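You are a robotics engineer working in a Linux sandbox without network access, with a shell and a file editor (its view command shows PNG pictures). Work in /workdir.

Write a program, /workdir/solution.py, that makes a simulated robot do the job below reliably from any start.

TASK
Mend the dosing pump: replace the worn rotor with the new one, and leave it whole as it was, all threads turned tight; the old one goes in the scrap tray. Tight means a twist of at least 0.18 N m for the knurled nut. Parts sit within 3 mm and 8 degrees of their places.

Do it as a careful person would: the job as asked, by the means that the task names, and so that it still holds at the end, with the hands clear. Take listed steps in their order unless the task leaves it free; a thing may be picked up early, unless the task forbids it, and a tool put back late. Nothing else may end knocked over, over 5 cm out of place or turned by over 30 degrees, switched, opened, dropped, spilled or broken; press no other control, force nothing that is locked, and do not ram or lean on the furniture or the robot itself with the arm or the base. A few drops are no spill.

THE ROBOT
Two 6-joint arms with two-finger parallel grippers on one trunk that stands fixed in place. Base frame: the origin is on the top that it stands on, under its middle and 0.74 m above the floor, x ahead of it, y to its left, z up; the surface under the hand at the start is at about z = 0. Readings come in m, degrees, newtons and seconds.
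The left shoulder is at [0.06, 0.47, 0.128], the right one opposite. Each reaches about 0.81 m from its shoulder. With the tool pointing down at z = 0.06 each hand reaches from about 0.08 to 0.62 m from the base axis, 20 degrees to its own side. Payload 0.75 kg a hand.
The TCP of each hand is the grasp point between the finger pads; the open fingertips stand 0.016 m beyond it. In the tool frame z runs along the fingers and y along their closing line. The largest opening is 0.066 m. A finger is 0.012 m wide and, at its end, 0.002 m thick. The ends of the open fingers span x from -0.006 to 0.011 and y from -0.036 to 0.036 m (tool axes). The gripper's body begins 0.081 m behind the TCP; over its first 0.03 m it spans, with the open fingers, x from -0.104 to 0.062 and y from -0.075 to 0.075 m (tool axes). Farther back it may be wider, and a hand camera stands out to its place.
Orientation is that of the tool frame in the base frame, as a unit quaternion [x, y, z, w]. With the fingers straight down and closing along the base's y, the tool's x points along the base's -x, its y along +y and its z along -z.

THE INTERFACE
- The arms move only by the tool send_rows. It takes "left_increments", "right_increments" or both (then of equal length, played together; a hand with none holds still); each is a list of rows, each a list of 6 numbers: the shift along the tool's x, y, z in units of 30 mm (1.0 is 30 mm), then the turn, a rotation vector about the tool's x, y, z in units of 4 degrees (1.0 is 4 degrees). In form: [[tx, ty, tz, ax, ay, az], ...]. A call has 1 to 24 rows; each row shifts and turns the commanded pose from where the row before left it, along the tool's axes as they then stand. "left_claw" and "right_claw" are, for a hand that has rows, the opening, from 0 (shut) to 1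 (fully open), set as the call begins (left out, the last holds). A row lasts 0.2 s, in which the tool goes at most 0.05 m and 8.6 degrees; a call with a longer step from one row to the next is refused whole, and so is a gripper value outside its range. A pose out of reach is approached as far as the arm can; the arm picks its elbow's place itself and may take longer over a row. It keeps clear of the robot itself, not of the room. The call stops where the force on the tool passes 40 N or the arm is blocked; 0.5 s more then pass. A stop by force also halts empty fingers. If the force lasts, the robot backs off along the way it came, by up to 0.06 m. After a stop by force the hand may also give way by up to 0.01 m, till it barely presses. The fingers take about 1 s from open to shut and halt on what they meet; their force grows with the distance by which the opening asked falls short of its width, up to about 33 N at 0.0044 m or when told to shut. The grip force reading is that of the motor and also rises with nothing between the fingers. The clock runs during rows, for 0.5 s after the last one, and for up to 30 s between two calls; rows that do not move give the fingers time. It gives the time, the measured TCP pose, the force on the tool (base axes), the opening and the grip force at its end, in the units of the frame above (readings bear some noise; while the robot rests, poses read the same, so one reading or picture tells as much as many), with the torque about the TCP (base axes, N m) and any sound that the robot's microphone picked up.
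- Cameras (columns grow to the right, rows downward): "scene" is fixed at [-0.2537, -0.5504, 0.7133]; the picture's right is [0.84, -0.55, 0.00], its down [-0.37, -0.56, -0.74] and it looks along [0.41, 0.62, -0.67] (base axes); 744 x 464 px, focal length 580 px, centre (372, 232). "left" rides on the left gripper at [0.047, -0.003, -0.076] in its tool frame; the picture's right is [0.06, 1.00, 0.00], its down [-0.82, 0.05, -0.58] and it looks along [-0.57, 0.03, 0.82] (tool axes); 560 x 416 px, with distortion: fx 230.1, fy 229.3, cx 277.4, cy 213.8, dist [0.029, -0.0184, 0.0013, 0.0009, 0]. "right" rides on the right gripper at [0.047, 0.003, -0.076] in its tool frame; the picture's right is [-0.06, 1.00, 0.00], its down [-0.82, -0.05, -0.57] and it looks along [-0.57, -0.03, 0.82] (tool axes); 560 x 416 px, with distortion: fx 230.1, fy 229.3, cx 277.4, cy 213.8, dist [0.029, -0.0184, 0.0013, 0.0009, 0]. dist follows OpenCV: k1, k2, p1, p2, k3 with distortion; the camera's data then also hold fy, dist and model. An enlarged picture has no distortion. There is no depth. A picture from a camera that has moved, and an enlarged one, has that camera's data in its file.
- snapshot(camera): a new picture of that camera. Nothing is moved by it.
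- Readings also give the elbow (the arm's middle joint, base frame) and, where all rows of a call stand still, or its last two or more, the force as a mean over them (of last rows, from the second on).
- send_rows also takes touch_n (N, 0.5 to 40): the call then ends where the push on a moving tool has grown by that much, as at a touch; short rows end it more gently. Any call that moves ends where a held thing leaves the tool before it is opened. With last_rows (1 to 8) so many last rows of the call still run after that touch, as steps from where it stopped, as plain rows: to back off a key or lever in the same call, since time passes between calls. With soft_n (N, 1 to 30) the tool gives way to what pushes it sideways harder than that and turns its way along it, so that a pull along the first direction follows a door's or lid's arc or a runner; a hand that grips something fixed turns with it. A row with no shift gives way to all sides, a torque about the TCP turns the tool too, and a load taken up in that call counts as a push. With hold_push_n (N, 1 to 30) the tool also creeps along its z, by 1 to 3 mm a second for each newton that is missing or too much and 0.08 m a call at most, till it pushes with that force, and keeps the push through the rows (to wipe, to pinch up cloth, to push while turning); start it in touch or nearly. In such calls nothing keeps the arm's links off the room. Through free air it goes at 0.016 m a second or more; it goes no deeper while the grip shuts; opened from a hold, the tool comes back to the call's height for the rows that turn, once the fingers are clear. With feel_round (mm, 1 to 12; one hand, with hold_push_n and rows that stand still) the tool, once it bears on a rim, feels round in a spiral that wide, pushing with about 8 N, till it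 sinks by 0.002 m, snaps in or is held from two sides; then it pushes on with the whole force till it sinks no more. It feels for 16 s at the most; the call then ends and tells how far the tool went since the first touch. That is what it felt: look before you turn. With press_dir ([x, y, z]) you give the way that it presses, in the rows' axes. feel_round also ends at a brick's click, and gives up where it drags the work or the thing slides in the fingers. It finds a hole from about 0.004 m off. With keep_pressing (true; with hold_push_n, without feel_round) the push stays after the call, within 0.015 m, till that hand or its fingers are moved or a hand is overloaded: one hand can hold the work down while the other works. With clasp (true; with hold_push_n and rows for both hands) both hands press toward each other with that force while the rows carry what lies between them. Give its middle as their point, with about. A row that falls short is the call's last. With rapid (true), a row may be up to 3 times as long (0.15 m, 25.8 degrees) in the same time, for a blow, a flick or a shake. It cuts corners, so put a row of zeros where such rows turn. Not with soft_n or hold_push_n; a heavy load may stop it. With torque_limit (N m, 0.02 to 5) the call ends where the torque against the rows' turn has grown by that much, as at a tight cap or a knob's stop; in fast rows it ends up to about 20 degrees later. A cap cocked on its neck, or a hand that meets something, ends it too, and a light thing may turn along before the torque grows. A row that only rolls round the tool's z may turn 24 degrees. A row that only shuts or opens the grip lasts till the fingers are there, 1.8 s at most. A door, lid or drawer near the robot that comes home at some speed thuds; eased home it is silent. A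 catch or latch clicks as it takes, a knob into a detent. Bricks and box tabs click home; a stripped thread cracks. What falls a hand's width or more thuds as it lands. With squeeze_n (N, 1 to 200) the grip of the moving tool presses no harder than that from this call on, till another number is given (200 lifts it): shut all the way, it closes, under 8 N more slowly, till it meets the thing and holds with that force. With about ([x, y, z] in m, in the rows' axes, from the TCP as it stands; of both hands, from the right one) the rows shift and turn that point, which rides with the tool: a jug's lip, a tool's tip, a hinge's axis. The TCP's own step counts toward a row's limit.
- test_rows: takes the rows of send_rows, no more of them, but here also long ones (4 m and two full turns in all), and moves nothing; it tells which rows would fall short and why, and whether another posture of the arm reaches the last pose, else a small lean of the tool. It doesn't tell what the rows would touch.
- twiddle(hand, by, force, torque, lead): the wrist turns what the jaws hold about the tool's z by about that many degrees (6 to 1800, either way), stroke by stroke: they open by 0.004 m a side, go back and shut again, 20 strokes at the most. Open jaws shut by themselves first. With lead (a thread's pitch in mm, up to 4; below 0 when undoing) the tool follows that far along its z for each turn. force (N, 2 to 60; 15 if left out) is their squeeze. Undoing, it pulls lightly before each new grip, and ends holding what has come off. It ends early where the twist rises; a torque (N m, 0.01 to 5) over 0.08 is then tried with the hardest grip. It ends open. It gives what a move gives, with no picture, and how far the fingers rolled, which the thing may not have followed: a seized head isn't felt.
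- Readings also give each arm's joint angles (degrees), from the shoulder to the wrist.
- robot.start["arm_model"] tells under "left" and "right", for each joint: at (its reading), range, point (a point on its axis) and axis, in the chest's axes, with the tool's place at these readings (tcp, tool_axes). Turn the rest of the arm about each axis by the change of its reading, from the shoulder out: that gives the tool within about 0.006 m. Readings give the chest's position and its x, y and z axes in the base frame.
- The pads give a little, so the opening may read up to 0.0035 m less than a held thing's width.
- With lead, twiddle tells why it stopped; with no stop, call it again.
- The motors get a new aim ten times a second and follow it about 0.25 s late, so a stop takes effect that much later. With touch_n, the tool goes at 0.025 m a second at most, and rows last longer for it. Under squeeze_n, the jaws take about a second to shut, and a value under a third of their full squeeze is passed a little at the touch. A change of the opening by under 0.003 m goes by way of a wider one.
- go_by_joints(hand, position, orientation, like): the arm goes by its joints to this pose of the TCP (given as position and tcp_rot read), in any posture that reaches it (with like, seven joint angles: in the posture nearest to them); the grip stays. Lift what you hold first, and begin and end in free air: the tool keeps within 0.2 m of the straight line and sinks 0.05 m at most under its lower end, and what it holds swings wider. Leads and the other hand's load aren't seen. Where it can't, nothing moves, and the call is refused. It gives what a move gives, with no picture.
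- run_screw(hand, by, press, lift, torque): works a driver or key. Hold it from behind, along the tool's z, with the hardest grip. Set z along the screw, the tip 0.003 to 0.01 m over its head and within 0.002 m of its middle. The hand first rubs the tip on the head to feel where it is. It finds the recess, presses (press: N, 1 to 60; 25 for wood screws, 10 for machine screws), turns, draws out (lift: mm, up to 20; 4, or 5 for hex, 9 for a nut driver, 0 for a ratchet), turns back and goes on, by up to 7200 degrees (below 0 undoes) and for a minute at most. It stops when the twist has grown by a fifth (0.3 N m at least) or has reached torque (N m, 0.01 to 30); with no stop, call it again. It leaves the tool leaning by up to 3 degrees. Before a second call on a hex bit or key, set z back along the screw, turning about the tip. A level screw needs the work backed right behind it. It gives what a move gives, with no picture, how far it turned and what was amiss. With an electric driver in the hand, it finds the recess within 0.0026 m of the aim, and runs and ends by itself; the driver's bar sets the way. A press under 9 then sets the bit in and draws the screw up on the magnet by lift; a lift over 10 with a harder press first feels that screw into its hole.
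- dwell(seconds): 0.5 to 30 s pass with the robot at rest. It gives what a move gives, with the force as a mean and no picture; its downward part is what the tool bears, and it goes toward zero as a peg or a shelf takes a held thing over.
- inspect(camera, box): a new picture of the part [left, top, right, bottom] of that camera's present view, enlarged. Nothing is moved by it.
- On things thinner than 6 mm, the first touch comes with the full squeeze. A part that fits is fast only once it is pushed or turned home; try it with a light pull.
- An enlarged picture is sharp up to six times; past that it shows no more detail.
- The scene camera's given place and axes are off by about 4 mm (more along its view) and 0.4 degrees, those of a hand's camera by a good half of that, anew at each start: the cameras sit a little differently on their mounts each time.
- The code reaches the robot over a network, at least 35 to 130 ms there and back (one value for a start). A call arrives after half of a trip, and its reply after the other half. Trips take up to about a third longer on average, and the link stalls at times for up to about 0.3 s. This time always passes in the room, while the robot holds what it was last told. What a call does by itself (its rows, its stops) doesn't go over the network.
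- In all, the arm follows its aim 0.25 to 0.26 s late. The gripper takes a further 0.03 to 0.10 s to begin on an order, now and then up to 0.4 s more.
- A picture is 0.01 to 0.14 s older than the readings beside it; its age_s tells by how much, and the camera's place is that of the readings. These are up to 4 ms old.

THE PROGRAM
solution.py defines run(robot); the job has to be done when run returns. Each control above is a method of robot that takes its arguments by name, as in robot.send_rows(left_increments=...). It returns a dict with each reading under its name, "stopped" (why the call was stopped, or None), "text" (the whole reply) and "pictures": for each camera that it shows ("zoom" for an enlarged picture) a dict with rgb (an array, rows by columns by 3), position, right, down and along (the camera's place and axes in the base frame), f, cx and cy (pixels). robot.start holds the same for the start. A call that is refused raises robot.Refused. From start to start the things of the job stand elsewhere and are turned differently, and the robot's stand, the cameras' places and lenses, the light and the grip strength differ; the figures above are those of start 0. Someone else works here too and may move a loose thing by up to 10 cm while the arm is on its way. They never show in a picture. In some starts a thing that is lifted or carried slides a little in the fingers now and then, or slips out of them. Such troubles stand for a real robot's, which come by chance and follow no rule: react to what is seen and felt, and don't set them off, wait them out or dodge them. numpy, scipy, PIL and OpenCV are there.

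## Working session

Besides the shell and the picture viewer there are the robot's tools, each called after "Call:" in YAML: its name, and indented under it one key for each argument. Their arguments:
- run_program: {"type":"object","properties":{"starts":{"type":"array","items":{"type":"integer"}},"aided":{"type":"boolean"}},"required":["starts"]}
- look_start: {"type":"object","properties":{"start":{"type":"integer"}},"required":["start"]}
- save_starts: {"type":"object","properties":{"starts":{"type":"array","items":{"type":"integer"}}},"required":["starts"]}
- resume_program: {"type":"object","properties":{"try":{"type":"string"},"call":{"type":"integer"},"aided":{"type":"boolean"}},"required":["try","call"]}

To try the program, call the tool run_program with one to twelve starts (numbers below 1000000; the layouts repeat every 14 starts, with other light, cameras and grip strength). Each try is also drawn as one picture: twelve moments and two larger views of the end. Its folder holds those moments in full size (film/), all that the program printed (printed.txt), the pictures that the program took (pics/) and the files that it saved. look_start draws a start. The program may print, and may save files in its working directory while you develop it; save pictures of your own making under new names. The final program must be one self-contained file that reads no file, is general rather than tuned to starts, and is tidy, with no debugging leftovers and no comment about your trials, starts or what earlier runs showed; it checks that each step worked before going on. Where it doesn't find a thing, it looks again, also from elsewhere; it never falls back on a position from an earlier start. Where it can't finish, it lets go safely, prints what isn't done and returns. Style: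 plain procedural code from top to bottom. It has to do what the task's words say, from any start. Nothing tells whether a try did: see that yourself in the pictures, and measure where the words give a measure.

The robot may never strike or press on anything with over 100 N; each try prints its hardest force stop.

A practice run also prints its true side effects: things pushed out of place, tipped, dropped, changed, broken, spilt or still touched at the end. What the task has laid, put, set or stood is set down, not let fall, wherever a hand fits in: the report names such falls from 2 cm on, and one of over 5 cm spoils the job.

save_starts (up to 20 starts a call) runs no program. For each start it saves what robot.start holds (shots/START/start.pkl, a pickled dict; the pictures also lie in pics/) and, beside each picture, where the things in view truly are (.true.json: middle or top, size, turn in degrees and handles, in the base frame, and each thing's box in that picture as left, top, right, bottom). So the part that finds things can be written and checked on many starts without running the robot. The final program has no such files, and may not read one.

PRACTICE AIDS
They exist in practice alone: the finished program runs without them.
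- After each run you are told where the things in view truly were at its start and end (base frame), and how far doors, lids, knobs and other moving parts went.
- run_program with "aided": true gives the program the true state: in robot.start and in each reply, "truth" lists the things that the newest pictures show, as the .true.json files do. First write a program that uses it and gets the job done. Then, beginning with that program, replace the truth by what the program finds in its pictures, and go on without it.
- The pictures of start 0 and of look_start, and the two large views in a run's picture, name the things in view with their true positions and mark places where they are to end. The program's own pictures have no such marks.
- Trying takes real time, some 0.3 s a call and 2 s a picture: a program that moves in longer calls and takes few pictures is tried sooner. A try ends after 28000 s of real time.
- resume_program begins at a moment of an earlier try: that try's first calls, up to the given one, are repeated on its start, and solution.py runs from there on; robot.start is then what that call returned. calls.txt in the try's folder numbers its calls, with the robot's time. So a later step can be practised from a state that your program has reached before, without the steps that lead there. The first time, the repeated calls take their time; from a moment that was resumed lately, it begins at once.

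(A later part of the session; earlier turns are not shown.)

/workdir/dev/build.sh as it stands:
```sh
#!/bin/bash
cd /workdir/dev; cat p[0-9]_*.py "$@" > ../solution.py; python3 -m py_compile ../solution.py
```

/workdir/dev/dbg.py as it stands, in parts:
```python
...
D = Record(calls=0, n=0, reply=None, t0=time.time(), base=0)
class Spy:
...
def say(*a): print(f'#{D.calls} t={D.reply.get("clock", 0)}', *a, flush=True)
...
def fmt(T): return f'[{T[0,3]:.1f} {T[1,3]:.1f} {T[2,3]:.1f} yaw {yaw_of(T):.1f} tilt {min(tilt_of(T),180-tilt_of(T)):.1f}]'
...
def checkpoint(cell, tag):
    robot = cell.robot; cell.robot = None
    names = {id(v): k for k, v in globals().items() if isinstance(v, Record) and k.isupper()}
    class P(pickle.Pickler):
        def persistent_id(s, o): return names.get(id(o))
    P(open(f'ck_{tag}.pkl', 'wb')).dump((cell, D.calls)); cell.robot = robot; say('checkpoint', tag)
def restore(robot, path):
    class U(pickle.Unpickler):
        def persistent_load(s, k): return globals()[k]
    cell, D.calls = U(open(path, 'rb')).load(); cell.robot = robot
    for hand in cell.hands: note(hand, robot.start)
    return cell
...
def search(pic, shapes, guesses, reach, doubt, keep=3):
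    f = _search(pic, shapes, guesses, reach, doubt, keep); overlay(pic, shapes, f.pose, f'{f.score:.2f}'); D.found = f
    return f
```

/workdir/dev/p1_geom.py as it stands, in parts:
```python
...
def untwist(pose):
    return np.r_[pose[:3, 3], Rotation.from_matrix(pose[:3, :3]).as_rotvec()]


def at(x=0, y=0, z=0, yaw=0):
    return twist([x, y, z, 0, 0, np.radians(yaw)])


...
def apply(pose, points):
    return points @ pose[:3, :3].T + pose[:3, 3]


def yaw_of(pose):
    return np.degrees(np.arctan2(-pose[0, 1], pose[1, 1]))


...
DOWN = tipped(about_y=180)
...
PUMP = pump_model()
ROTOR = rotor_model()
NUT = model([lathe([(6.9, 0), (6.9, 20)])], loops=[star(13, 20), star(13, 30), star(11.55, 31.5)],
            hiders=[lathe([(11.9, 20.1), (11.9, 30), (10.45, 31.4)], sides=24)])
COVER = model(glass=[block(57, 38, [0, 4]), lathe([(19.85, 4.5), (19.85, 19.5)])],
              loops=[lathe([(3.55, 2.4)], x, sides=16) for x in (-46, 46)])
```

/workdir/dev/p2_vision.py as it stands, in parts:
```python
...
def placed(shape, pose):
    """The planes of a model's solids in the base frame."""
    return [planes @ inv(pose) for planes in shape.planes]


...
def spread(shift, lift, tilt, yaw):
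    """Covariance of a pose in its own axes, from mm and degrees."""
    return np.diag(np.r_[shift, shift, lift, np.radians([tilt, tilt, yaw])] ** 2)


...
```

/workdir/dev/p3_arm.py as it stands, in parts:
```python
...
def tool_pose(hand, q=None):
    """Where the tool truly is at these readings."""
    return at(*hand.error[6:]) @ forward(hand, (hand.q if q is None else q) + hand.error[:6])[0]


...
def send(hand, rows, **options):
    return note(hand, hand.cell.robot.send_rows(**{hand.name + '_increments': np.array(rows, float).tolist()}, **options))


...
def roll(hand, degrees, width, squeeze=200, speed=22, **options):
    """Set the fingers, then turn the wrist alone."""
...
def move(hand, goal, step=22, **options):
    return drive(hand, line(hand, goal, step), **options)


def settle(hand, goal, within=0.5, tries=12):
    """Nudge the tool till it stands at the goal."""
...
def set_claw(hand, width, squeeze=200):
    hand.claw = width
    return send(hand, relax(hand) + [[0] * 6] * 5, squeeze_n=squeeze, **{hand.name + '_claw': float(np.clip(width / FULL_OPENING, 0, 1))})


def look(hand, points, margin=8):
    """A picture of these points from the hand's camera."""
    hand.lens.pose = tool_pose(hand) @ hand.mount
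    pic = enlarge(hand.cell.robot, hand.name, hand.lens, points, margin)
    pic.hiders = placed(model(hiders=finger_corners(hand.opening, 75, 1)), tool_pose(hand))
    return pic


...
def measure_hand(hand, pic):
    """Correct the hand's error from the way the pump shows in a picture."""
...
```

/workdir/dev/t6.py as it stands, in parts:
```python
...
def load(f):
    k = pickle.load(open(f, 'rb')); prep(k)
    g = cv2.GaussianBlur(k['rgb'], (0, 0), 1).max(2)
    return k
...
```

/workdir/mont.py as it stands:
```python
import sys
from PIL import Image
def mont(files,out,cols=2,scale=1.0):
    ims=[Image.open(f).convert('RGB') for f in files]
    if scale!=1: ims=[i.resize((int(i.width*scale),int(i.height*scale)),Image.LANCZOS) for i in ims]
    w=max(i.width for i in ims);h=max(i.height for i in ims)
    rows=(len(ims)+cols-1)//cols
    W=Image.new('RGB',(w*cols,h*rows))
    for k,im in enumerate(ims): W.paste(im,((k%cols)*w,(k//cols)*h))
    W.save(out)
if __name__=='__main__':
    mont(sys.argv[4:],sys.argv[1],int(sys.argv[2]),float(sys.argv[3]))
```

```bash
cd /workdir/dev
cat > x10.py <<'EOF'
def run(robot):
    robot = Spy(robot)
    cell = restore(robot, '/workdir/runs/014_start0/ck_rot.pkl')
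    L, R = cell.hands
    H = L; G = Record(grasp=at(-0.2, 0, 32.1) @ DOWN @ at(yaw=0), shape=ROTOR, name='new rotor'); nuts_on = []
    def meas():
        pic = look(H, apply(cell.pump, PUMP.corners), 8); T0 = tool_pose(H)
        if G.grasp is not None: pic.hiders += placed(G.shape, T0 @ G.grasp)
        for s in nuts_on: pic.hiders += placed(NUT, cell.pump @ s)
        ok = measure_hand(H, pic); say('  meas', ok, round(D.found.score, 2), tool_pose(H)[:3, 3] - T0[:3, 3], fmt(cell.pump))
    def tr(): return [(t.get('centre'), t['yaw'], t.get('tilt')) for t in D.reply['truth'] if t['name'] in ('dosing pump', G.name)]
    def find(shape, pose, doubt, reach=4):
        pic = look(H, apply(pose, shape.corners), 15)
        f = search(pic, [(shape, at())], [pose @ at(yaw=y) for y in (range(-15, 15, 4) if shape is NUT else [0])], reach, doubt)
        say('  found', round(f.score, 2), fmt(f.pose), np.sqrt(np.diag(f.doubt)) * [1, 1, 1, 57, 57, 57]); return f.pose
    def regrasp(): G.grasp = inv(tool_pose(L)) @ find(G.shape, tool_pose(L) @ G.grasp, spread(1.5, 1.5, 3, 3), 2); say('grasp', untwist(G.grasp @ DOWN) * [1, 1, 1, 57.3, 57.3, 57.3])
    def insert(seat, top):
        def goal(z): return cell.pump @ at(z=z - seat[2, 3]) @ seat @ inv(G.grasp)
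        def rel(): return untwist(inv(seat) @ inv(cell.pump) @ tool_pose(L) @ G.grasp) * [1, 1, 1, 57.3, 57.3, 57.3] + [0, 0, seat[2, 3], 0, 0, 0]
        move(L, goal(top + 8), step=8); meas(); regrasp()
        if G.shape is NUT: seat = at(*seat[:3, 3], yaw_of(inv(cell.pump) @ tool_pose(L) @ G.grasp))
        c = D.calls; ok = settle(L, goal(top + 2.5), 0.7, 4); say('TRY', ok, D.calls - c, rel())
        move(L, goal(top - 3.5), step=1.5)
        for k in range(8):
            z = rel()[2]; say(' ->', rel(), L.reply['left_wrist_force'])
            if z < top - 2.2: break
            move(L, goal(z - 0.5))
        move(L, goal(seat[2, 3] - 0.5), step=1.5); say(' end', rel(), L.reply['left_wrist_force'])
        set_claw(L, L.opening + 14); G.grasp = None
        cell.pump_doubt = spread(1.5, 0, 0, 1); meas(); say(tr())
        return seat
    def take(shape, name, N, up, width, squeeze=200):
        G.name = name
        set_claw(L, width); move(L, at(*N[:2, 3], 165, yaw_of(N @ up)) @ DOWN); meas(); move(L, at(z=30) @ N @ up)
        N = find(shape, N, spread(3, 1, 0.5, 4)); N = at(*N[:3, 3], yaw_of(N)); g = at(*(N @ up)[:3, 3], yaw_of(tool_pose(L))) @ DOWN
        settle(L, at(z=20) @ g, 1, 4); move(L, g, step=5); settle(L, g, 0.7, 5); N = find(shape, N, spread(1, 1, 0.5, 1))
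        set_claw(L, 0, squeeze); G.shape = shape; G.grasp = inv(tool_pose(L)) @ N; say('closed', L.opening)
        move(L, at(z=30) @ g, step=6); regrasp(); move(L, at(*N[:2, 3], 165, yaw_of(g)) @ DOWN)
    insert(at(z=66), 80); move(L, at(z=60) @ tool_pose(L), step=8)
    take(COVER, 'pump cover', at(114, 299, 4, -89), at(z=22, yaw=90) @ DOWN, 58)
    move(L, cell.pump @ at(z=140) @ inv(G.grasp)); insert(at(z=84), 100); move(L, at(z=60) @ tool_pose(L), step=8)
    checkpoint(cell, 'cover')
    take(NUT, 'knurled nut', at(149, 136, 0), at(z=28) @ DOWN, 40)
    move(L, at(*(cell.pump @ at(46))[:2, 3], 160) @ DOWN)
    seat = insert(at(46, 0, 94, yaw_of(inv(cell.pump) @ tool_pose(L) @ G.grasp)), 100); nuts_on.append(seat)
    checkpoint(cell, 'nut')
    def goal(yaw, z): return at(*(cell.pump @ seat)[:2, 3], 116 + z, yaw) @ DOWN
    move(L, goal(80, 6))
    for k in range(14):
        z = max(0, 6 - k * .57)
        settle(L, goal(80, z), 0.9, 4); q0 = L.q[5]
        r = roll(L, 205, 0, squeeze=15, torque_limit=0.1); turned = np.degrees(L.q[5] - q0); f = r['left_wrist_force'], r['left_moment'], L.opening, r['left_grasp_force']
        if r['stopped']: checkpoint(cell, f'stop{k}')
        roll(L, turned, 36)
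        cell.pump_doubt = spread(1, 0, 0, 1); meas(); say(k, turned, f, tr())
        if r['stopped']: break
EOF
./build.sh dbg.py x10.py
```

```text
(no output)
```

Call:
resume_program:
  try: "014_start0"
  call: 388
  aided: true

```text
start 0: the program ran to its end; ended at 796 s after 121 calls; force stops 0; side effects: doser nut1 is still touched; picture: runs/018_start0/film.png
truly, at the start (base frame, m): dosing pump middle [0.133, 0.001, 0.05], turned -91.0 degrees; new rotor middle [0.183, 0.191, 0.02], turned -15.0 degrees; pump cover middle [0.133, 0.001, 0.094], turned -91.0 degrees; knurled nut middle [0.134, 0.047, 0.104], turned -91.0 degrees; knurled nut middle [0.133, -0.045, 0.104], turned -91.0 degrees; worn rotor middle [0.133, 0.001, 0.082], turned -91.0 degrees; scrap tray top [0.11, -0.239, 0.004], turned -113.0 degrees; dosing pump leaflet middle [0.373, -0.095, 0.133], turned -93.0 degrees; scrap tray middle [0.11, -0.239, 0.015], turned -113.0 degrees; spares tray middle [0.123, 0.287, 0.007], turned -98.0 degrees
truly, at the end (base frame, m): dosing pump middle [0.136, 0.005, 0.05], turned -79.0 degrees; new rotor middle [0.135, 0.005, 0.082], turned -79.0 degrees; pump cover middle [0.137, 0.005, 0.094], turned -79.0 degrees; knurled nut middle [0.198, 0.125, 0.016], turned -147.0 degrees; knurled nut middle [0.144, -0.04, 0.104], turned -72.0 degrees; worn rotor middle [0.115, -0.222, 0.02], turned -180.0 degrees; scrap tray top [0.11, -0.239, 0.004], turned -113.0 degrees; scrap tray middle [0.11, -0.239, 0.015], turned -113.0 degrees; dosing pump leaflet middle [0.373, -0.095, 0.133], turned -93.0 degrees; spares tray middle [0.123, 0.287, 0.007], turned -98.0 degrees
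0.32, -0.2, 0.05], 24.8, 12.6) [([0.133, 0.002, 0.05], -90.0, 0), ([0.198, 0.125, 0.016], -147.0, 0), ([0.133, -0.044, 0.108], -91.0, 0)]
#468 t=0   meas True 0.54 [-0.01  0.1  -0.18] [133.4 -0.1 0.0 yaw -90.8 tilt 0.0]
#468 t=0 4 -204.2950134733601 ([1.0, -9.7, 5.7], [0.43, 0.05, 0.0], 24.8, 12.5) [([0.133, 0.001, 0.05], -90.0, 0), ([0.198, 0.125, 0.016], -147.0, 0), ([0.133, -0.045, 0.107], 65.0, 0)]
#472 t=0   meas True 0.53 [ 0.05  0.25 -0.14] [133.5 -0.7 0.0 yaw -90.9 tilt 0.0]
#472 t=0 5 -204.06125243773013 ([2.1, -9.1, 4.1], [0.32, 0.07, 0.04], 24.8, 13.3) [([0.133, 0.0, 0.05], -90.0, 0), ([0.198, 0.125, 0.016], -147.0, 0), ([0.133, -0.046, 0.107], -139.0, 0)]
#479 t=0   meas True 0.53 [-0.07  0.    0.17] [133.6 -1.0 0.0 yaw -90.9 tilt 0.0]
#479 t=0 6 -204.5233346419721 ([2.6, -15.2, 3.5], [0.42, 0.29, 0.09], 24.6, 13.5) [([0.133, 0.0, 0.05], -90.0, 0), ([0.198, 0.125, 0.016], -147.0, 0), ([0.133, -0.046, 0.106], 18.0, 0)]
#486 t=0   meas True 0.52 [ 0.1  -0.06 -0.05] [133.5 -1.0 0.0 yaw -90.7 tilt 0.0]
#486 t=0 7 -204.47114990324351 ([-3.3, 24.2, -3.2], [-0.42, -0.26, -0.01], 24.8, 12.9) [([0.133, 0.0, 0.05], -90.0, 0), ([0.198, 0.125, 0.016], -147.0, 0), ([0.133, -0.046, 0.105], 174.0, 0)]
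#491 t=0   meas True 0.54 [-0.02  0.04 -0.02] [133.5 -1.2 0.0 yaw -90.7 tilt 0.0]
#491 t=0 8 -204.61783467710043 ([-0.4, 8.3, 0.6], [0.22, -0.15, 0.03], 24.6, 13.0) [([0.133, 0.0, 0.05], -90.0, 0), ([0.198, 0.125, 0.016], -147.0, 0), ([0.133, -0.046, 0.105], -30.0, 0)]
#495 t=0   meas True 0.55 [ 0.08 -0.01 -0.05] [133.5 -1.2 0.0 yaw -90.9 tilt 0.0]
#495 t=0 9 -204.4069556675725 ([0.6, -8.1, 3.6], [0.44, 0.12, 0.0], 24.7, 13.5) [([0.133, 0.0, 0.05], -90.0, 0), ([0.198, 0.125, 0.016], -147.0, 0), ([0.133, -0.046, 0.104], 126.0, 0)]
#502 t=0   meas True 0.53 [0.08 0.04 0.11] [133.4 -1.3 0.0 yaw -90.8 tilt 0.0]
#502 t=0 10 -203.66710046531574 ([-1.7, 11.1, -0.5], [-0.4, -0.01, 0.22], 24.9, 13.1) [([0.133, 0.0, 0.05], -90.0, 0), ([0.198, 0.125, 0.016], -147.0, 0), ([0.133, -0.046, 0.104], -71.0, 0)]
  #507 send_rows {'squeeze_n': 15, 'left_claw': 0.0, 'torque_limit': 0.1} ['stopped in row 12 (left hand): the held thing left the tool; the commanded pose is now the measured one']
#507 t=792.6 checkpoint stop11
#509 t=0   meas False 0.25 [0. 0. 0.] [133.4 -1.3 0.0 yaw -90.8 tilt 0.0]
#509 t=0 11 -131.03277050547499 ([1.0, -1.8, 6.3], [-0.07, 0.11, 0.03], 0.0, 5.8) [([0.136, 0.005, 0.05], -79.0, 0), ([0.198, 0.125, 0.016], -147.0, 0), ([0.144, -0.04, 0.104], -72.0, 0)]
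```

```bash
cd /workdir; head -52 runs/018_start0/printed.txt | cut -c1-200; ls runs/018_start0/o05*; python3 mont.py /tmp/m.png 2 0.8 $(ls runs/018_start0/o05* | tail -2)
```

```text
#390 t=0   meas True 0.58 [0.35 0.25 0.  ] [132.9 0.7 0.0 yaw -90.8 tilt 0.0]
#391 t=0   found 0.67 [134.0 1.1 87.7 yaw -90.6 tilt 1.1] [0.13 0.09 0.21 0.19 0.46 0.29]
#391 t=0 grasp [-0.19 -0.08 31.98  0.01 -0.99 -0.33]
#395 t=600.5 TRY False 4 [ 0.34  0.45 82.33  0.06  0.04 -0.41]
#396 t=601.9  -> [ 0.55  0.21 77.23  0.15 -0.36 -0.07] [2.3, -17.6, 1.3]
#397 t=604.2  end [ 0.18 -0.21 66.21 -0.09 -0.11  0.12] [0.8, -5.0, 6.5]
#399 t=0   meas True 0.62 [-0.06 -0.04  0.22] [133.3 1.1 0.0 yaw -90.8 tilt 0.0]
#399 t=0 [([0.134, 0.002, 0.05], -90.0, 0), ([0.133, 0.001, 0.082], -90.0, 0)]
#403 t=0   meas True 0.49 [ 0.19  0.18 -0.59] [133.3 1.1 0.0 yaw -90.8 tilt 0.0]
#405 t=0   found 0.69 [115.2 296.9 6.4 yaw -89.5 tilt 0.3] [0.06 0.04 0.13 0.17 0.16 0.06]
#409 t=0   found 0.64 [114.8 297.1 6.2 yaw -89.3 tilt 0.3] [0.07 0.04 0.1  0.14 0.14 0.06]
#410 t=622.2 closed 39.1
#412 t=0   found 0.62 [114.5 297.1 34.3 yaw -89.5 tilt 0.5] [0.06 0.04 0.1  0.16 0.14 0.06]
#412 t=0 grasp [ 1.02  0.24 23.66 -0.57  0.98 90.65]
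#416 t=0   meas True 0.65 [0.47 0.22 0.24] [133.3 1.1 0.0 yaw -90.8 tilt 0.0]
#417 t=0   found 0.5 [132.5 -1.4 110.5 yaw -90.9 tilt 0.3] [0.07 0.04 0.11 0.18 0.16 0.06]
#417 t=0 grasp [ 0.98  0.24 23.63 -0.54  0.97 90.65]
#418 t=633.0 TRY True 1 [  0.56  -0.54 102.25  -0.14  -0.22  -0.02]
#419 t=634.4  -> [-0.39  0.65 89.61 -0.15  0.93 -0.12] [-0.9, 2.9, 3.2]
#420 t=636.0  end [ 0.01  1.03 83.79  0.21  0.13  0.03] [2.0, -16.8, 4.6]
#422 t=0   meas True 0.61 [-0.01  0.07  0.05] [133.2 1.1 0.0 yaw -90.7 tilt 0.0]
#422 t=0 [([0.134, 0.002, 0.05], -90.0, 0), ([0.135, 0.002, 0.094], -90.0, 0)]
#423 t=640.9 checkpoint cover
#426 t=0   meas True 0.52 [ 0.59  0.22 -0.9 ] [133.2 1.1 0.0 yaw -90.7 tilt 0.0]
#428 t=0   found 0.75 [150.5 134.8 0.4 yaw -11.9 tilt 0.1] [0.09 0.12 0.12 0.24 0.16 0.23]
#433 t=0   found 0.72 [150.6 135.0 0.1 yaw -11.7 tilt 0.2] [0.07 0.08 0.09 0.15 0.12 0.22]
#434 t=654.4 closed 24.299999999999997
#436 t=0   found 0.74 [150.0 136.4 29.5 yaw -11.9 tilt 0.3] [0.07 0.07 0.09 0.15 0.12 0.24]
#436 t=0 grasp [-0.12  0.05 27.35 -0.31 -0.02 11.85]
#440 t=0   meas True 0.59 [-0.75 -0.39  1.78] [133.2 1.1 0.0 yaw -90.7 tilt 0.0]
#441 t=0   found 0.72 [132.4 -46.5 101.3 yaw -11.4 tilt 0.9] [0.08 0.08 0.09 0.16 0.13 0.23]
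#441 t=0 grasp [-0.13  0.06 27.4  -0.31  0.05 11.88]
#442 t=664.3 TRY True 1 [  0.03   0.17 103.37  -0.32  -0.21   0.03]
#443 t=665.9  -> [-0.26  0.28 97.4  -0.62  0.07 -0.06] [-0.6, 1.5, 3.6]
#444 t=667.1  end [-0.14 -0.32 94.58 -0.28  0.14 -0.06] [-0.9, 7.2, 3.4]
#446 t=0   meas True 0.6 [ 0.   -0.01 -0.09] [133.1 0.7 0.0 yaw -90.8 tilt 0.0]
#446 t=0 [([0.133, 0.002, 0.05], -90.0, 0), ([0.198, 0.125, 0.016], -147.0, 0), ([0.133, -0.044, 0.11], 4.0, 0)]
#446 t=0 checkpoint nut
#454 t=0   meas True 0.51 [-0.06 -0.07  0.01] [133.3 0.6 0.0 yaw -90.7 tilt 0.0]
#454 t=0 0 -204.41223218317865 ([0.4, -5.8, 0.3], [0.1, -0.07, 0.04], 25.1, 12.8) [([0.133, 0.002, 0.05], -90.0, 0), ([0.198, 0.125, 0.016], -147.0, 0), ([0.133, -0.044, 0.109], 160.0, 0)]
#457 t=0   meas True 0.5 [ 0.04 -0.05  0.09] [133.3 0.5 0.0 yaw -90.8 tilt 0.0]
#457 t=0 1 -204.34515217367107 ([-0.4, -1.8, -0.3], [0.3, 0.01, 0.04], 24.6, 12.5) [([0.133, 0.002, 0.05], -90.0, 0), ([0.198, 0.125, 0.016], -147.0, 0), ([0.133, -0.044, 0.109], -44.0, 0)]
#461 t=0   meas True 0.53 [0.02 0.03 0.05] [133.4 0.1 0.0 yaw -90.9 tilt 0.0]
#461 t=0 2 -204.15969932700787 ([-0.7, -1.1, -0.2], [-0.3, -0.15, 0.01], 24.9, 12.4) [([0.133, 0.002, 0.05], -90.0, 0), ([0.198, 0.125, 0.016], -147.0, 0), ([0.133, -0.044, 0.108], 112.0, 0)]
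#464 t=0   meas True 0.54 [ 0.02 -0.08  0.16] [133.4 0.1 0.0 yaw -90.9 tilt 0.0]
#464 t=0 3 -204.25369304964897 ([-1.6, 8.1, -2.5], [-0.32, -0.2, 0.05], 24.8, 12.6) [([0.133, 0.002, 0.05], -90.0, 0), ([0.198, 0.125, 0.016], -147.0, 0), ([0.133, -0.044, 0.108], -91.0, 0)]
#468 t=0   meas True 0.54 [-0.01  0.1  -0.18] [133.4 -0.1 0.0 yaw -90.8 tilt 0.0]
#468 t=0 4 -204.2950134733601 ([1.0, -9.7, 5.7], [0.43, 0.05, 0.0], 24.8, 12.5) [([0.133, 0.001, 0.05], -90.0, 0), ([0.198, 0.125, 0.016], -147.0, 0), ([0.133, -0.045, 0.107], 65.0, 0)]
#472 t=0   meas True 0.53 [ 0.05  0.25 -0.14] [133.5 -0.7 0.0 yaw -90.9 tilt 0.0]
#472 t=0 5 -204.06125243773013 ([2.1, -9.1, 4.1], [0.32, 0.07, 0.04], 24.8, 13.3) [([0.133, 0.0, 0.05], -90.0, 0), ([0.198, 0.125, 0.016], -147.0, 0), ([0.133, -0.046, 0.107], -139.0, 0)]
#479 t=0   meas True 0.53 [-0.07  0.    0.17] [133.6 -1.0 0.0 yaw -90.9 tilt 0.0]
#479 t=0 6 -204.5233346419721 ([2.6, -15.2, 3.5], [0.42, 0.29, 0.09], 24.6, 13.5) [([0.133, 0.0, 0.05], -90.0, 0), ([0.198, 0.125, 0.016], -147.0, 0), ([0.133, -0.046, 0.106], 18.0, 0)]
runs/018_start0/o0502_028.jpg
runs/018_start0/o0509_029.jpg
```

View /tmp/m.png

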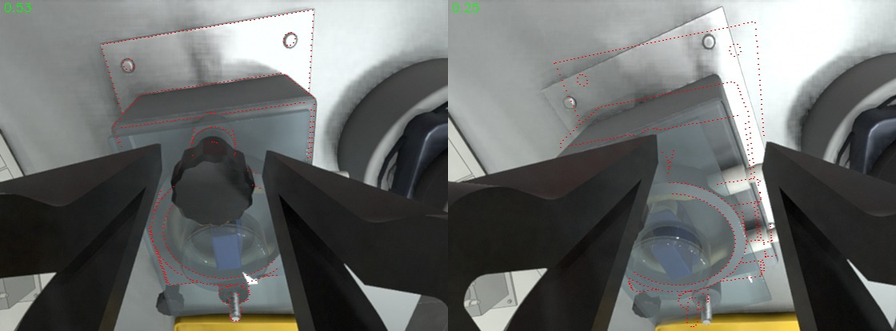

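```bash
cd /workdir/dev
cat > x11.py <<'EOF'
def run(robot):
    robot = Spy(robot)
    cell = restore(robot, '/workdir/runs/018_start0/ck_nut.pkl')
    L, R = cell.hands; L.aim = L.q; seat = at(46, 0, 88)
    def meas():
        pic = look(L, apply(cell.pump, PUMP.corners), 8); T0 = tool_pose(L); pic.hiders += placed(NUT, cell.pump @ seat)
        ok = measure_hand(L, pic); say('  meas', ok, round(D.found.score, 2), tool_pose(L)[:3, 3] - T0[:3, 3], fmt(cell.pump))
    def tr(): return [(t.get('centre'), t['yaw']) for t in D.reply['truth'] if t['name'] in ('dosing pump', 'knurled nut') and t['centre'][2] > 0.04]
    def goal(yaw, z): return at(*(cell.pump @ seat)[:2, 3], 116 + z, yaw) @ DOWN
    cell.pump_doubt = spread(2, 0, 0, 1); meas(); settle(L, goal(80, 0), 0.7, 6)
    roll(L, 130, 0); roll(L, -130, 36); meas(); settle(L, goal(80, 0), 0.7, 6); set_claw(L, 0); q0 = L.q[5]; T0 = tool_pose(L)
    for k in range(44):
        r = send(L, [[0, 0, 0, 0, 0, 2.5 if k < 4 else 1]] + [[0] * 6] * 2)
        print(k, round(np.degrees(L.q[5] - q0), 1), r['left_moment'], r['left_wrist_force'], round(L.opening, 1), r['left_grasp_force'], (tool_pose(L) - T0)[:3, 3].round(1), tr(), r.get('sound', ''))
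        if L.opening < 15: break
    print(r['text'])
EOF
./build.sh dbg.py x11.py
```

```text
(no output)
```

Call:
resume_program:
  try: "018_start0"
  call: 495
  aided: true

```text
start 0: the program ran to its end; ended at 845 s after 61 calls; force stops 0; side effects: doser nut1 is still touched; picture: runs/019_start0/film.png
truly, at the start (base frame, m): dosing pump middle [0.133, 0.001, 0.05], turned -91.0 degrees; new rotor middle [0.183, 0.191, 0.02], turned -15.0 degrees; pump cover middle [0.133, 0.001, 0.094], turned -91.0 degrees; knurled nut middle [0.134, 0.047, 0.104], turned -91.0 degrees; knurled nut middle [0.133, -0.045, 0.104], turned -91.0 degrees; worn rotor middle [0.133, 0.001, 0.082], turned -91.0 degrees; scrap tray top [0.11, -0.239, 0.004], turned -113.0 degrees; dosing pump leaflet middle [0.373, -0.095, 0.133], turned -93.0 degrees; scrap tray middle [0.11, -0.239, 0.015], turned -113.0 degrees; spares tray middle [0.123, 0.287, 0.007], turned -98.0 degrees
truly, at the end (base frame, m): dosing pump middle [0.127, 0.006, 0.05], turned -98.0 degrees; new rotor middle [0.127, 0.005, 0.082], turned -98.0 degrees; pump cover middle [0.129, 0.006, 0.094], turned -98.0 degrees; knurled nut middle [0.198, 0.125, 0.016], turned -147.0 degrees; knurled nut middle [0.121, -0.04, 0.104], turned -86.0 degrees; worn rotor middle [0.115, -0.222, 0.02], turned -180.0 degrees; scrap tray top [0.11, -0.239, 0.004], turned -113.0 degrees; scrap tray middle [0.11, -0.239, 0.015], turned -113.0 degrees; dosing pump leaflet middle [0.373, -0.095, 0.133], turned -93.0 degrees; spares tray middle [0.123, 0.287, 0.007], turned -98.0 degrees
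.05], -97.0), ([0.123, -0.041, 0.104], -81.0)] 
33 -156.6 [0.13, 0.14, 0.59] [-2.1, -4.6, 0.6] 24.1 32.8 [-8.3 -0.2  0.1] [([0.128, 0.005, 0.05], -97.0), ([0.123, -0.041, 0.104], -82.0)] 
34 -162.0 [-0.42, -0.27, 0.42] [-3.9, 15.7, -2.0] 24.2 33.4 [-9.8  0.1  0.3] [([0.127, 0.005, 0.05], -98.0), ([0.121, -0.04, 0.104], -83.0)] 
35 -165.5 [0.28, 0.0, 0.48] [-1.7, -9.9, 0.9] 24.1 33.0 [-10.2  -0.7   0.3] [([0.127, 0.005, 0.05], -98.0), ([0.121, -0.04, 0.104], -83.0)] 
36 -169.6 [0.04, -0.24, 0.45] [-1.7, -6.3, -0.3] 24.2 32.8 [-11.   -0.6   0.3] [([0.127, 0.005, 0.05], -98.0), ([0.121, -0.04, 0.104], -83.0)] 
37 -172.8 [0.12, 0.22, 0.51] [-2.0, -7.3, -0.4] 24.1 33.2 [-11.3  -0.7   0.3] [([0.127, 0.005, 0.05], -98.0), ([0.121, -0.04, 0.104], -84.0)] 
38 -176.4 [0.04, 0.01, 0.61] [-2.7, 0.0, 0.7] 24.1 32.7 [-11.9  -0.    0.4] [([0.127, 0.006, 0.05], -98.0), ([0.121, -0.04, 0.104], -84.0)] 
39 -179.8 [0.2, 0.03, 0.71] [-1.7, -7.0, 1.6] 24.2 33.0 [-12.4  -0.5   0.4] [([0.127, 0.006, 0.05], -98.0), ([0.121, -0.04, 0.104], -85.0)] 
40 -184.5 [-0.45, 0.03, 0.53] [-3.7, 10.7, -0.4] 24.1 33.1 [-12.8  -0.7   0.5] [([0.127, 0.006, 0.05], -98.0), ([0.121, -0.04, 0.104], -85.0)] 
41 -188.8 [-0.26, 0.11, 0.49] [-3.2, 1.1, 0.0] 24.1 33.0 [-13.5  -0.5   0.5] [([0.127, 0.006, 0.05], -98.0), ([0.121, -0.04, 0.104], -85.0)] 
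42 -193.3 [-0.28, 0.09, 0.44] [-3.9, 0.2, -0.1] 24.3 33.9 [-14.2  -0.9   0.5] [([0.127, 0.006, 0.05], -98.0), ([0.121, -0.04, 0.104], -85.0)] 
43 -197.0 [0.41, -0.04, 0.49] [-2.0, -18.3, 4.7] 24.4 33.3 [-14.6  -0.7   0.5] [([0.127, 0.006, 0.05], -98.0), ([0.121, -0.04, 0.104], -86.0)] 
clock: 844.5
left_position: [0.1173, -0.0476, 0.1168]
left_tcp_rot: [0.859, 0.511, 0.005, 0.0]
left_wrist_force: [-2.0, -18.3, 4.7]
left_mean force: [-2.92, -11.11, 3.06]
left_moment: [0.41, -0.04, 0.49]
left_opening: 0.0244
left_grasp_force: 33.3
left_joint angles: [83.9, 35.5, 0.0, 58.6, -0.6, 86.2, -34.6]
left_elbow: [0.0845, 0.249, 0.3385]
right_position: [0.2002, -0.3067, 0.2358]
right_tcp_rot: [0.011, 1.0, 0.008, -0.013]
right_wrist_force: [0.2, 0.3, 1.0]
right_mean force: [-0.05, -0.4, -0.02]
right_moment: [0.05, 0.03, -0.04]
right_opening: 0.0656
right_grasp_force: 0.1
right_joint angles: [47.7, -27.0, 0.0, 114.5, 1.8, 92.9, 49.0]
right_elbow: [0.002, -0.533, 0.4222]
left joints allow a turn about the tool's z of: [130.0, -210.0]
chest position: [0.0, 0.0001, 0.1281]
chest axes: [[1.0, 0.0, 0.0], [0.0, 1.0, 0.0], [0.0, 0.0, 1.0]]
stops so far: 2, the hardest at 40 N
```

```bash
cd /workdir; head -32 runs/019_start0/printed.txt | cut -c1-170
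```

```text
#447 t=0   meas True 0.52 [0.06 0.03 0.2 ] [133.0 -1.1 0.0 yaw -90.8 tilt 0.0]
#456 t=0   meas True 0.45 [ 0.57 -0.24 -0.08] [133.0 -1.1 0.0 yaw -90.8 tilt 0.0]
0 -9.5 [0.19, 0.04, 0.09] [1.2, -8.1, -0.1] 24.0 33.1 [ 0. -0.  0.] [([0.133, 0.0, 0.05], -90.0), ([0.132, -0.046, 0.104], -11.0)] 
1 -19.5 [-0.27, -0.4, 0.1] [0.0, -1.1, -0.2] 24.0 32.9 [-0.   0.  -0.1] [([0.133, 0.0, 0.05], -90.0), ([0.132, -0.046, 0.104], -21.0)] 
2 -28.9 [-0.21, -0.39, 0.17] [0.4, -0.9, -0.2] 24.0 33.3 [ 0.  -0.  -0.1] [([0.133, 0.0, 0.05], -90.0), ([0.132, -0.046, 0.104], -31.0)] 
3 -38.2 [0.19, 0.0, 0.33] [-0.1, -9.6, 0.1] 24.0 33.2 [0.  0.1 0. ] [([0.133, 0.0, 0.05], -90.0), ([0.132, -0.046, 0.104], -40.0)] 
4 -41.9 [-0.03, -0.09, 0.35] [1.4, -4.9, 0.3] 24.0 33.5 [0.  0.1 0. ] [([0.133, 0.0, 0.05], -90.0), ([0.132, -0.046, 0.104], -44.0)] 
5 -45.7 [0.1, -0.1, 0.38] [1.0, -8.7, 0.8] 24.0 33.5 [0.  0.1 0. ] [([0.133, 0.0, 0.05], -90.0), ([0.132, -0.046, 0.104], -47.0)] 
6 -49.1 [0.3, -0.04, 0.48] [2.3, -15.6, 3.8] 24.0 33.0 [0.1 0.1 0. ] [([0.133, 0.0, 0.05], -90.0), ([0.132, -0.046, 0.104], -50.0)] 
7 -53.2 [0.32, -0.05, 0.51] [2.4, -17.6, 3.7] 23.9 33.2 [0.2 0.2 0. ] [([0.133, 0.0, 0.05], -90.0), ([0.132, -0.046, 0.104], -53.0)] 
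8 -56.9 [0.37, 0.17, 0.6] [1.9, -16.7, 3.3] 23.9 32.6 [0.5 0.3 0. ] [([0.133, 0.0, 0.05], -90.0), ([0.132, -0.046, 0.104], -55.0)] 
9 -60.6 [0.4, -0.01, 0.57] [1.0, -16.6, 3.1] 23.9 32.8 [0.7 0.3 0.1] [([0.133, 0.0, 0.05], -90.0), ([0.132, -0.046, 0.104], -58.0)] 
10 -64.4 [0.57, -0.01, 0.6] [1.5, -17.9, 3.7] 23.9 32.9 [1.  0.3 0.1] [([0.133, 0.0, 0.05], -90.0), ([0.132, -0.046, 0.104], -61.0)] 
11 -68.0 [0.45, 0.07, 0.65] [0.8, -8.4, 0.2] 23.9 33.0 [1.2 0.3 0.1] [([0.133, 0.0, 0.05], -91.0), ([0.132, -0.046, 0.104], -63.0)] 
12 -72.5 [-0.42, -0.03, 0.64] [-0.7, 1.8, -1.1] 24.0 33.4 [1.  0.5 0.1] [([0.132, 0.001, 0.05], -91.0), ([0.132, -0.045, 0.104], -66.0)] 
13 -76.5 [0.34, 0.01, 0.56] [1.6, -17.4, 4.1] 23.9 32.7 [1.2 0.3 0.1] [([0.132, 0.001, 0.05], -91.0), ([0.132, -0.045, 0.104], -68.0)] 
14 -81.7 [-0.5, -0.15, 0.46] [-0.7, 5.0, 0.5] 24.0 32.7 [0.5 0.6 0.1] [([0.132, 0.001, 0.05], -92.0), ([0.13, -0.045, 0.104], -69.0)] 
15 -85.8 [-0.16, -0.18, 0.44] [-1.2, 11.2, 0.9] 24.0 32.9 [-1.   1.   0.1] [([0.131, 0.002, 0.05], -93.0), ([0.129, -0.044, 0.104], -71.0)] 
16 -90.1 [-0.48, -0.17, 0.39] [-3.7, 20.2, -3.4] 24.1 33.0 [-1.1  0.9  0.2] [([0.131, 0.002, 0.05], -93.0), ([0.129, -0.044, 0.104], -71.0)] 
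17 -93.4 [-0.44, -0.04, 0.47] [-1.4, 11.0, 0.2] 24.6 33.0 [-1.   0.9  0.2] [([0.131, 0.002, 0.05], -93.0), ([0.128, -0.044, 0.104], -72.0)] 
18 -97.0 [-0.31, -0.21, 0.55] [-2.5, 11.3, 0.0] 24.5 32.9 [-0.9  0.7  0.2] [([0.13, 0.002, 0.05], -93.0), ([0.128, -0.044, 0.104], -72.0)] 
19 -100.6 [-0.37, -0.12, 0.58] [-3.0, 11.9, -0.5] 24.5 33.1 [-1.5  1.   0.4] [([0.13, 0.003, 0.05], -94.0), ([0.127, -0.043, 0.104], -73.0)] 
20 -104.9 [0.4, 0.13, 0.57] [1.4, -18.1, 4.0] 24.5 33.7 [-1.3  0.5  0.3] [([0.13, 0.003, 0.05], -94.0), ([0.127, -0.043, 0.104], -74.0)] 
21 -109.1 [0.49, -0.08, 0.51] [0.1, -11.6, 3.7] 24.6 32.5 [-2.   0.3  0.3] [([0.13, 0.003, 0.05], -94.0), ([0.127, -0.043, 0.104], -74.0)] 
22 -113.5 [0.34, 0.24, 0.45] [0.7, -15.8, 4.7] 24.5 33.4 [-3.2  0.6  0.6] [([0.13, 0.003, 0.05], -94.0), ([0.127, -0.043, 0.104], -75.0)] 
23 -117.5 [0.27, 0.24, 0.45] [1.5, -17.0, 4.7] 24.6 33.0 [-3.1  0.4  0.6] [([0.13, 0.003, 0.05], -94.0), ([0.127, -0.043, 0.104], -75.0)] 
24 -121.1 [-0.31, -0.13, 0.52] [-2.5, 10.7, 0.6] 24.5 32.4 [-3.4  0.3  0.6] [([0.13, 0.003, 0.05], -94.0), ([0.126, -0.043, 0.104], -75.0)] 
25 -124.6 [0.19, 0.16, 0.56] [-2.6, 0.9, -0.4] 24.5 33.3 [-5.2  1.   0.3] [([0.129, 0.004, 0.05], -96.0), ([0.124, -0.042, 0.104], -77.0)] 
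26 -128.1 [0.19, 0.06, 0.69] [-1.8, -0.6, 0.2] 24.6 33.2 [-5.2  0.4  0.3] [([0.129, 0.004, 0.05], -96.0), ([0.124, -0.042, 0.104], -78.0)] 
27 -133.0 [0.27, 0.19, 0.52] [-1.4, -12.2, 1.6] 24.5 32.2 [-4.9 -0.5  0.2] [([0.129, 0.004, 0.05], -96.0), ([0.124, -0.042, 0.104], -78.0)] 
28 -137.2 [-0.39, -0.08, 0.46] [-3.2, 5.8, 0.0] 24.6 32.9 [-5.6  0.2  0.2] [([0.129, 0.004, 0.05], -96.0), ([0.124, -0.042, 0.104], -79.0)] 
29 -142.0 [0.01, -0.17, 0.36] [-2.2, -3.3, 0.0] 24.4 33.0 [-6.   0.2  0.2] [([0.129, 0.004, 0.05], -96.0), ([0.124, -0.042, 0.104], -79.0)] 
```

```bash
cd /workdir
python3 mont.py /tmp/m.png 3 0.6 $(for s in 1 2 3 5 6 7 8 10 12; do echo shots/$s/pics/*scene.png; done); python3 - <<'EOF'
import pickle, json, glob, numpy as np
for s in range(14):
    st=pickle.load(open(f'/workdir/shots/{s}/start.pkl','rb')); p=st['pictures']['scene']
    t={}
    for f in glob.glob(f'/workdir/shots/{s}/pics/*.true.json'):
        j=json.load(open(f)); 
        for e in (j if isinstance(j,list) else j.get('things',j.get('truth',[]))):
            if 'centre' in e: t[e['name']]=e
    l=t.get('dosing pump leaflet',{}); sp=t.get('spares tray',{}); sc=t.get('scrap tray',{})
    print(s, np.round(p['position'],2), round(p['f']), p['rgb'].shape, 'dist' in p, l.get('centre'), l.get('yaw'), l.get('size'), sp.get('centre'), sp.get('size'), sc.get('centre'), sc.get('size'), sorted(set(t)-{'dosing pump leaflet','spares tray','scrap tray','dosing pump','new rotor','worn rotor','pump cover','knurled nut'}))
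EOF
```

```text
0 [-0.25 -0.55  0.71] 580 (464, 744, 3) False [0.373, -0.095, 0.133] -93.0 [0.42, 0.193, 0.265] [0.123, 0.287, 0.007] [0.2, 0.2, 0.014] [0.11, -0.239, 0.015] [0.15, 0.15, 0.03] []
1 [-0.35 -0.5   0.92] 626 (464, 744, 3) False None None None [0.25, 0.378, 0.007] [0.2, 0.2, 0.014] [0.147, -0.176, 0.015] [0.15, 0.15, 0.03] []
2 [-0.3   0.58  0.63] 613 (464, 744, 3) False [0.394, -0.037, 0.133] -91.0 [0.42, 0.193, 0.265] [0.109, 0.272, 0.007] [0.2, 0.2, 0.014] [0.163, -0.217, 0.015] [0.15, 0.15, 0.03] []
3 [ 0.36 -0.39  0.88] 537 (464, 744, 3) False None None None [0.088, -0.266, 0.007] [0.2, 0.2, 0.014] [0.081, 0.266, 0.015] [0.15, 0.15, 0.03] []
4 [-0.33 -0.7   1.  ] 637 (464, 744, 3) False [0.408, -0.062, 0.133] -96.0 [0.42, 0.193, 0.265] [0.156, 0.247, 0.007] [0.2, 0.2, 0.014] [0.154, -0.222, 0.015] [0.15, 0.15, 0.03] []
5 [-0.28 -0.62  0.63] 557 (464, 744, 3) False [0.39, -0.09, 0.133] -78.0 [0.42, 0.193, 0.265] [0.081, 0.257, 0.007] [0.2, 0.2, 0.014] [0.127, -0.257, 0.015] [0.15, 0.15, 0.03] []
6 [-0.55  0.93  0.87] 637 (464, 744, 3) False None None None None None [0.243, -0.354, 0.015] [0.15, 0.15, 0.03] []
7 [-0.25  0.53  0.74] 596 (464, 744, 3) False [0.404, -0.022, 0.133] -83.0 [0.42, 0.193, 0.265] [0.148, 0.256, 0.007] [0.2, 0.2, 0.014] [0.18, -0.251, 0.015] [0.15, 0.15, 0.03] []
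8 [-0.17 -0.41  0.86] 521 (464, 744, 3) False [0.411, 0.052, 0.133] -94.0 [0.42, 0.193, 0.265] [0.144, 0.253, 0.007] [0.2, 0.2, 0.014] [0.076, -0.226, 0.015] [0.15, 0.15, 0.03] []
9 [-0.26 -0.61  0.7 ] 628 (464, 744, 3) False [0.395, 0.041, 0.133] -87.0 [0.42, 0.193, 0.265] [0.095, 0.279, 0.007] [0.2, 0.2, 0.014] [0.176, -0.238, 0.015] [0.15, 0.15, 0.03] []
10 [ 0.71 -1.13  1.18] 637 (464, 744, 3) False None None None [0.103, -0.258, 0.007] [0.2, 0.2, 0.014] [0.064, 0.274, 0.015] [0.15, 0.15, 0.03] []
11 [-0.34 -0.46  0.71] 625 (464, 744, 3) False [0.392, -0.063, 0.133] -93.0 [0.42, 0.193, 0.265] [0.119, 0.278, 0.007] [0.2, 0.2, 0.014] [0.142, -0.216, 0.015] [0.15, 0.15, 0.03] []
12 [0.42 0.67 0.59] 637 (464, 744, 3) False None None None [0.129, -0.247, 0.007] [0.2, 0.2, 0.014] [0.12, 0.231, 0.015] [0.15, 0.15, 0.03] []
13 [-0.46  0.63  0.99] 637 (464, 744, 3) False [0.376, -0.095, 0.133] -91.0 [0.42, 0.193, 0.265] [0.148, 0.277, 0.007] [0.2, 0.2, 0.014] [0.163, -0.269, 0.015] [0.15, 0.15, 0.03] []
```

View /tmp/m.png

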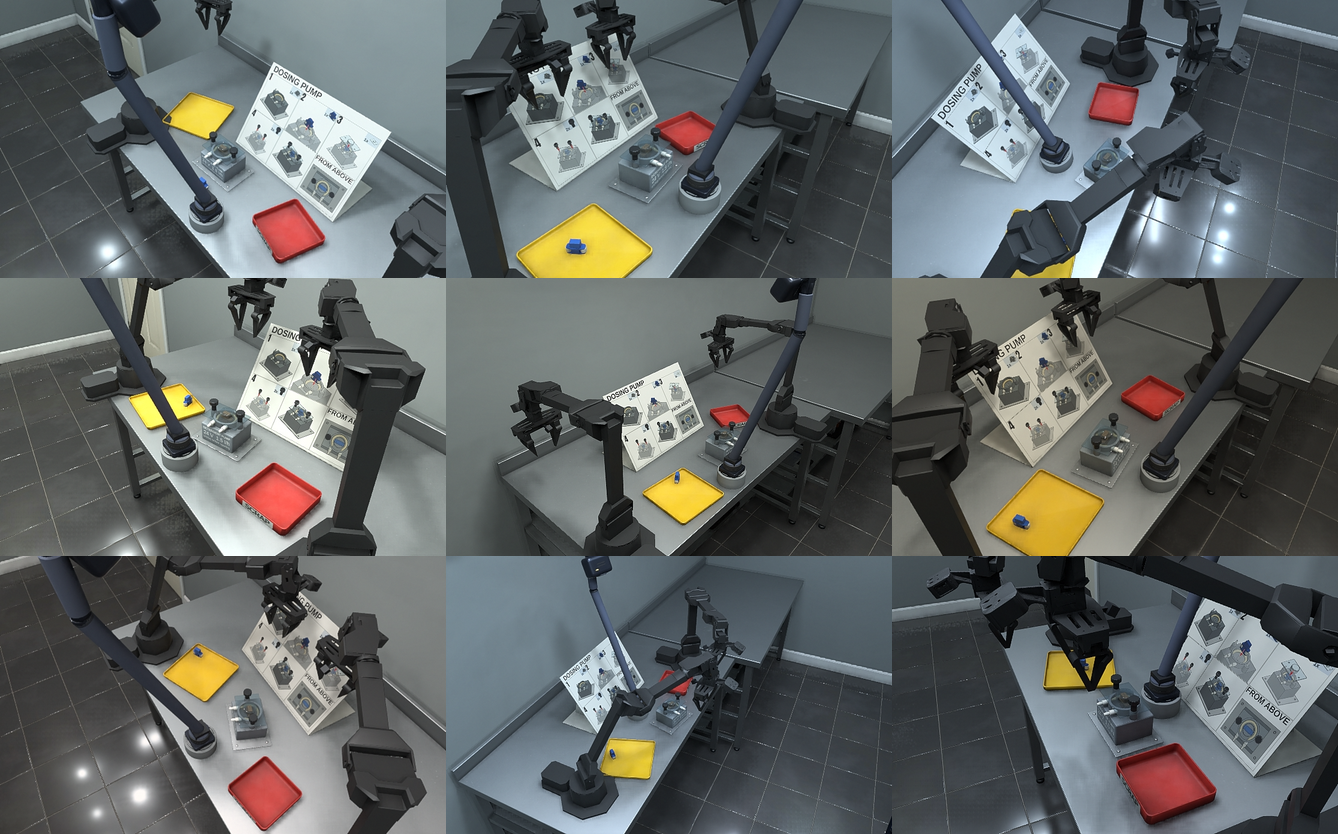

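Call:
save_starts:
  starts: [14,15,16,17,18,19,20,21,22,23,24,25,26,27,29,31,34,38,40,45]

```text
shots/14: start.pkl, pics/000_scene.true.json, pics/000_right.true.json, pics/000_left.true.json
shots/15: start.pkl, pics/000_scene.true.json, pics/000_right.true.json, pics/000_left.true.json
shots/16: start.pkl, pics/000_scene.true.json, pics/000_right.true.json, pics/000_left.true.json
shots/17: start.pkl, pics/000_scene.true.json, pics/000_right.true.json, pics/000_left.true.json
shots/18: start.pkl, pics/000_scene.true.json, pics/000_right.true.json, pics/000_left.true.json
shots/19: start.pkl, pics/000_scene.true.json, pics/000_right.true.json, pics/000_left.true.json
shots/20: start.pkl, pics/000_scene.true.json, pics/000_right.true.json, pics/000_left.true.json
shots/21: start.pkl, pics/000_scene.true.json, pics/000_right.true.json, pics/000_left.true.json
shots/22: start.pkl, pics/000_scene.true.json, pics/000_right.true.json, pics/000_left.true.json
shots/23: start.pkl, pics/000_scene.true.json, pics/000_right.true.json, pics/000_left.true.json
shots/24: start.pkl, pics/000_scene.true.json, pics/000_right.true.json, pics/000_left.true.json
shots/25: start.pkl, pics/000_scene.true.json, pics/000_right.true.json, pics/000_left.true.json
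shots/26: start.pkl, pics/000_scene.true.json, pics/000_right.true.json, pics/000_left.true.json
shots/27: start.pkl, pics/000_scene.true.json, pics/000_right.true.json, pics/000_left.true.json
shots/29: start.pkl, pics/000_scene.true.json, pics/000_right.true.json, pics/000_left.true.json
shots/31: start.pkl, pics/000_scene.true.json, pics/000_right.true.json, pics/000_left.true.json
shots/34: start.pkl, pics/000_scene.true.json, pics/000_right.true.json, pics/000_left.true.json
shots/38: start.pkl, pics/000_scene.true.json, pics/000_right.true.json, pics/000_left.true.json
shots/40: start.pkl, pics/000_scene.true.json, pics/000_right.true.json, pics/000_left.true.json
shots/45: start.pkl, pics/000_scene.true.json, pics/000_right.true.json, pics/000_left.true.json
```

```bash
cd /workdir; python3 - <<'EOF'
import pickle, json, glob, numpy as np
for s in (1,15,29,3,17,31,45,6,20,34,10,24,38):
    st=pickle.load(open(f'/workdir/shots/{s}/start.pkl','rb')); p=st['pictures']['scene']
    print(s, np.round(p['position'],2), round(p['f']), 'dist' in p, st['left_position'], st['right_position'])
print(open(glob.glob('/workdir/shots/1/pics/*scene.true.json')[0]).read()[:900])
EOF
```

```text
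1 [-0.35 -0.5   0.92] 626 False [0.3577, 0.4229, 0.3057] [0.3956, -0.4706, 0.2038]
15 [-0.25 -0.74  0.76] 627 False [0.3252, 0.3614, 0.3293] [0.3958, -0.4708, 0.2036]
29 [-0.25  0.63  0.71] 637 False [0.2655, 0.3235, 0.3468] [0.3957, -0.4707, 0.2039]
3 [ 0.36 -0.39  0.88] 537 False [0.307, 0.1761, 0.2973] [0.3483, -0.06, 0.2429]
17 [ 0.58 -0.54  0.6 ] 637 False [0.2919, 0.2006, 0.3105] [0.2779, -0.0788, 0.2908]
31 [0.41 0.69 1.16] 637 False [0.3516, 0.226, 0.2449] [0.3441, -0.08, 0.243]
45 [0.86 1.17 1.06] 637 False [0.3538, 0.2225, 0.2443] [0.3351, -0.1095, 0.2437]
6 [-0.55  0.93  0.87] 637 False [0.3955, 0.4702, 0.2032] [0.3953, -0.4696, 0.2037]
20 [-0.22  0.64  0.86] 633 False [0.3954, 0.4703, 0.2032] [0.3954, -0.4696, 0.2034]
34 [-0.22  0.75  0.73] 636 False [0.3956, 0.4702, 0.203] [0.3953, -0.4697, 0.2036]
10 [ 0.71 -1.13  1.18] 637 False [0.3075, 0.1738, 0.2445] [0.3452, -0.0712, 0.2433]
24 [ 0.59 -0.79  0.98] 637 False [0.3596, 0.2716, 0.2451] [0.2862, -0.0341, 0.2431]
38 [ 0.49 -0.98  0.8 ] 637 False [0.3381, 0.2454, 0.2725] [0.3479, -0.0585, 0.2429]
{"time_s": 0.0, "things": [{"name": "dosing pump", "centre": [0.16, 0.123, 0.05], "size": [0.17, 0.12, 0.1], "yaw": -86.0, "tilt": 0, "foot_top_z": [0.0, 0.1], "box": [321, 231, 425, 321]}, {"name": "new rotor", "centre": [0.063, 0.103, 0.016], "size": [0.043, 0.016, 0.031], "yaw": -84.0, "tilt": 0, "foot_top_z": [0.0, 0.031], "box": [333, 295, 348, 315]}, {"name": "pump cover", "centre": [0.16, 0.123, 0.094], "size": [0.114, 0.076, 0.02], "yaw": -86.0, "tilt": 0, "foot_top_z": [0.084, 0.104], "box": [337, 224, 408, 276]}, {"name": "knurled nut", "centre": [0.157, 0.169, 0.104], "size": [0.026, 0.026, 0.032], "yaw": -86.0, "tilt": 0, "foot_top_z": [0.088, 0.119], "box": [349, 219, 363, 238]}, {"name": "knurled nut",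 "centre": [0.164, 0.077, 0.104], "size": [0.026, 0.026, 0.032], "yaw": -86.0, "tilt": 0, "foot_top_z": [0.088, 0.119], "box": [383, 245, 397, 264]}, {"name": "worn rotor", "c
```

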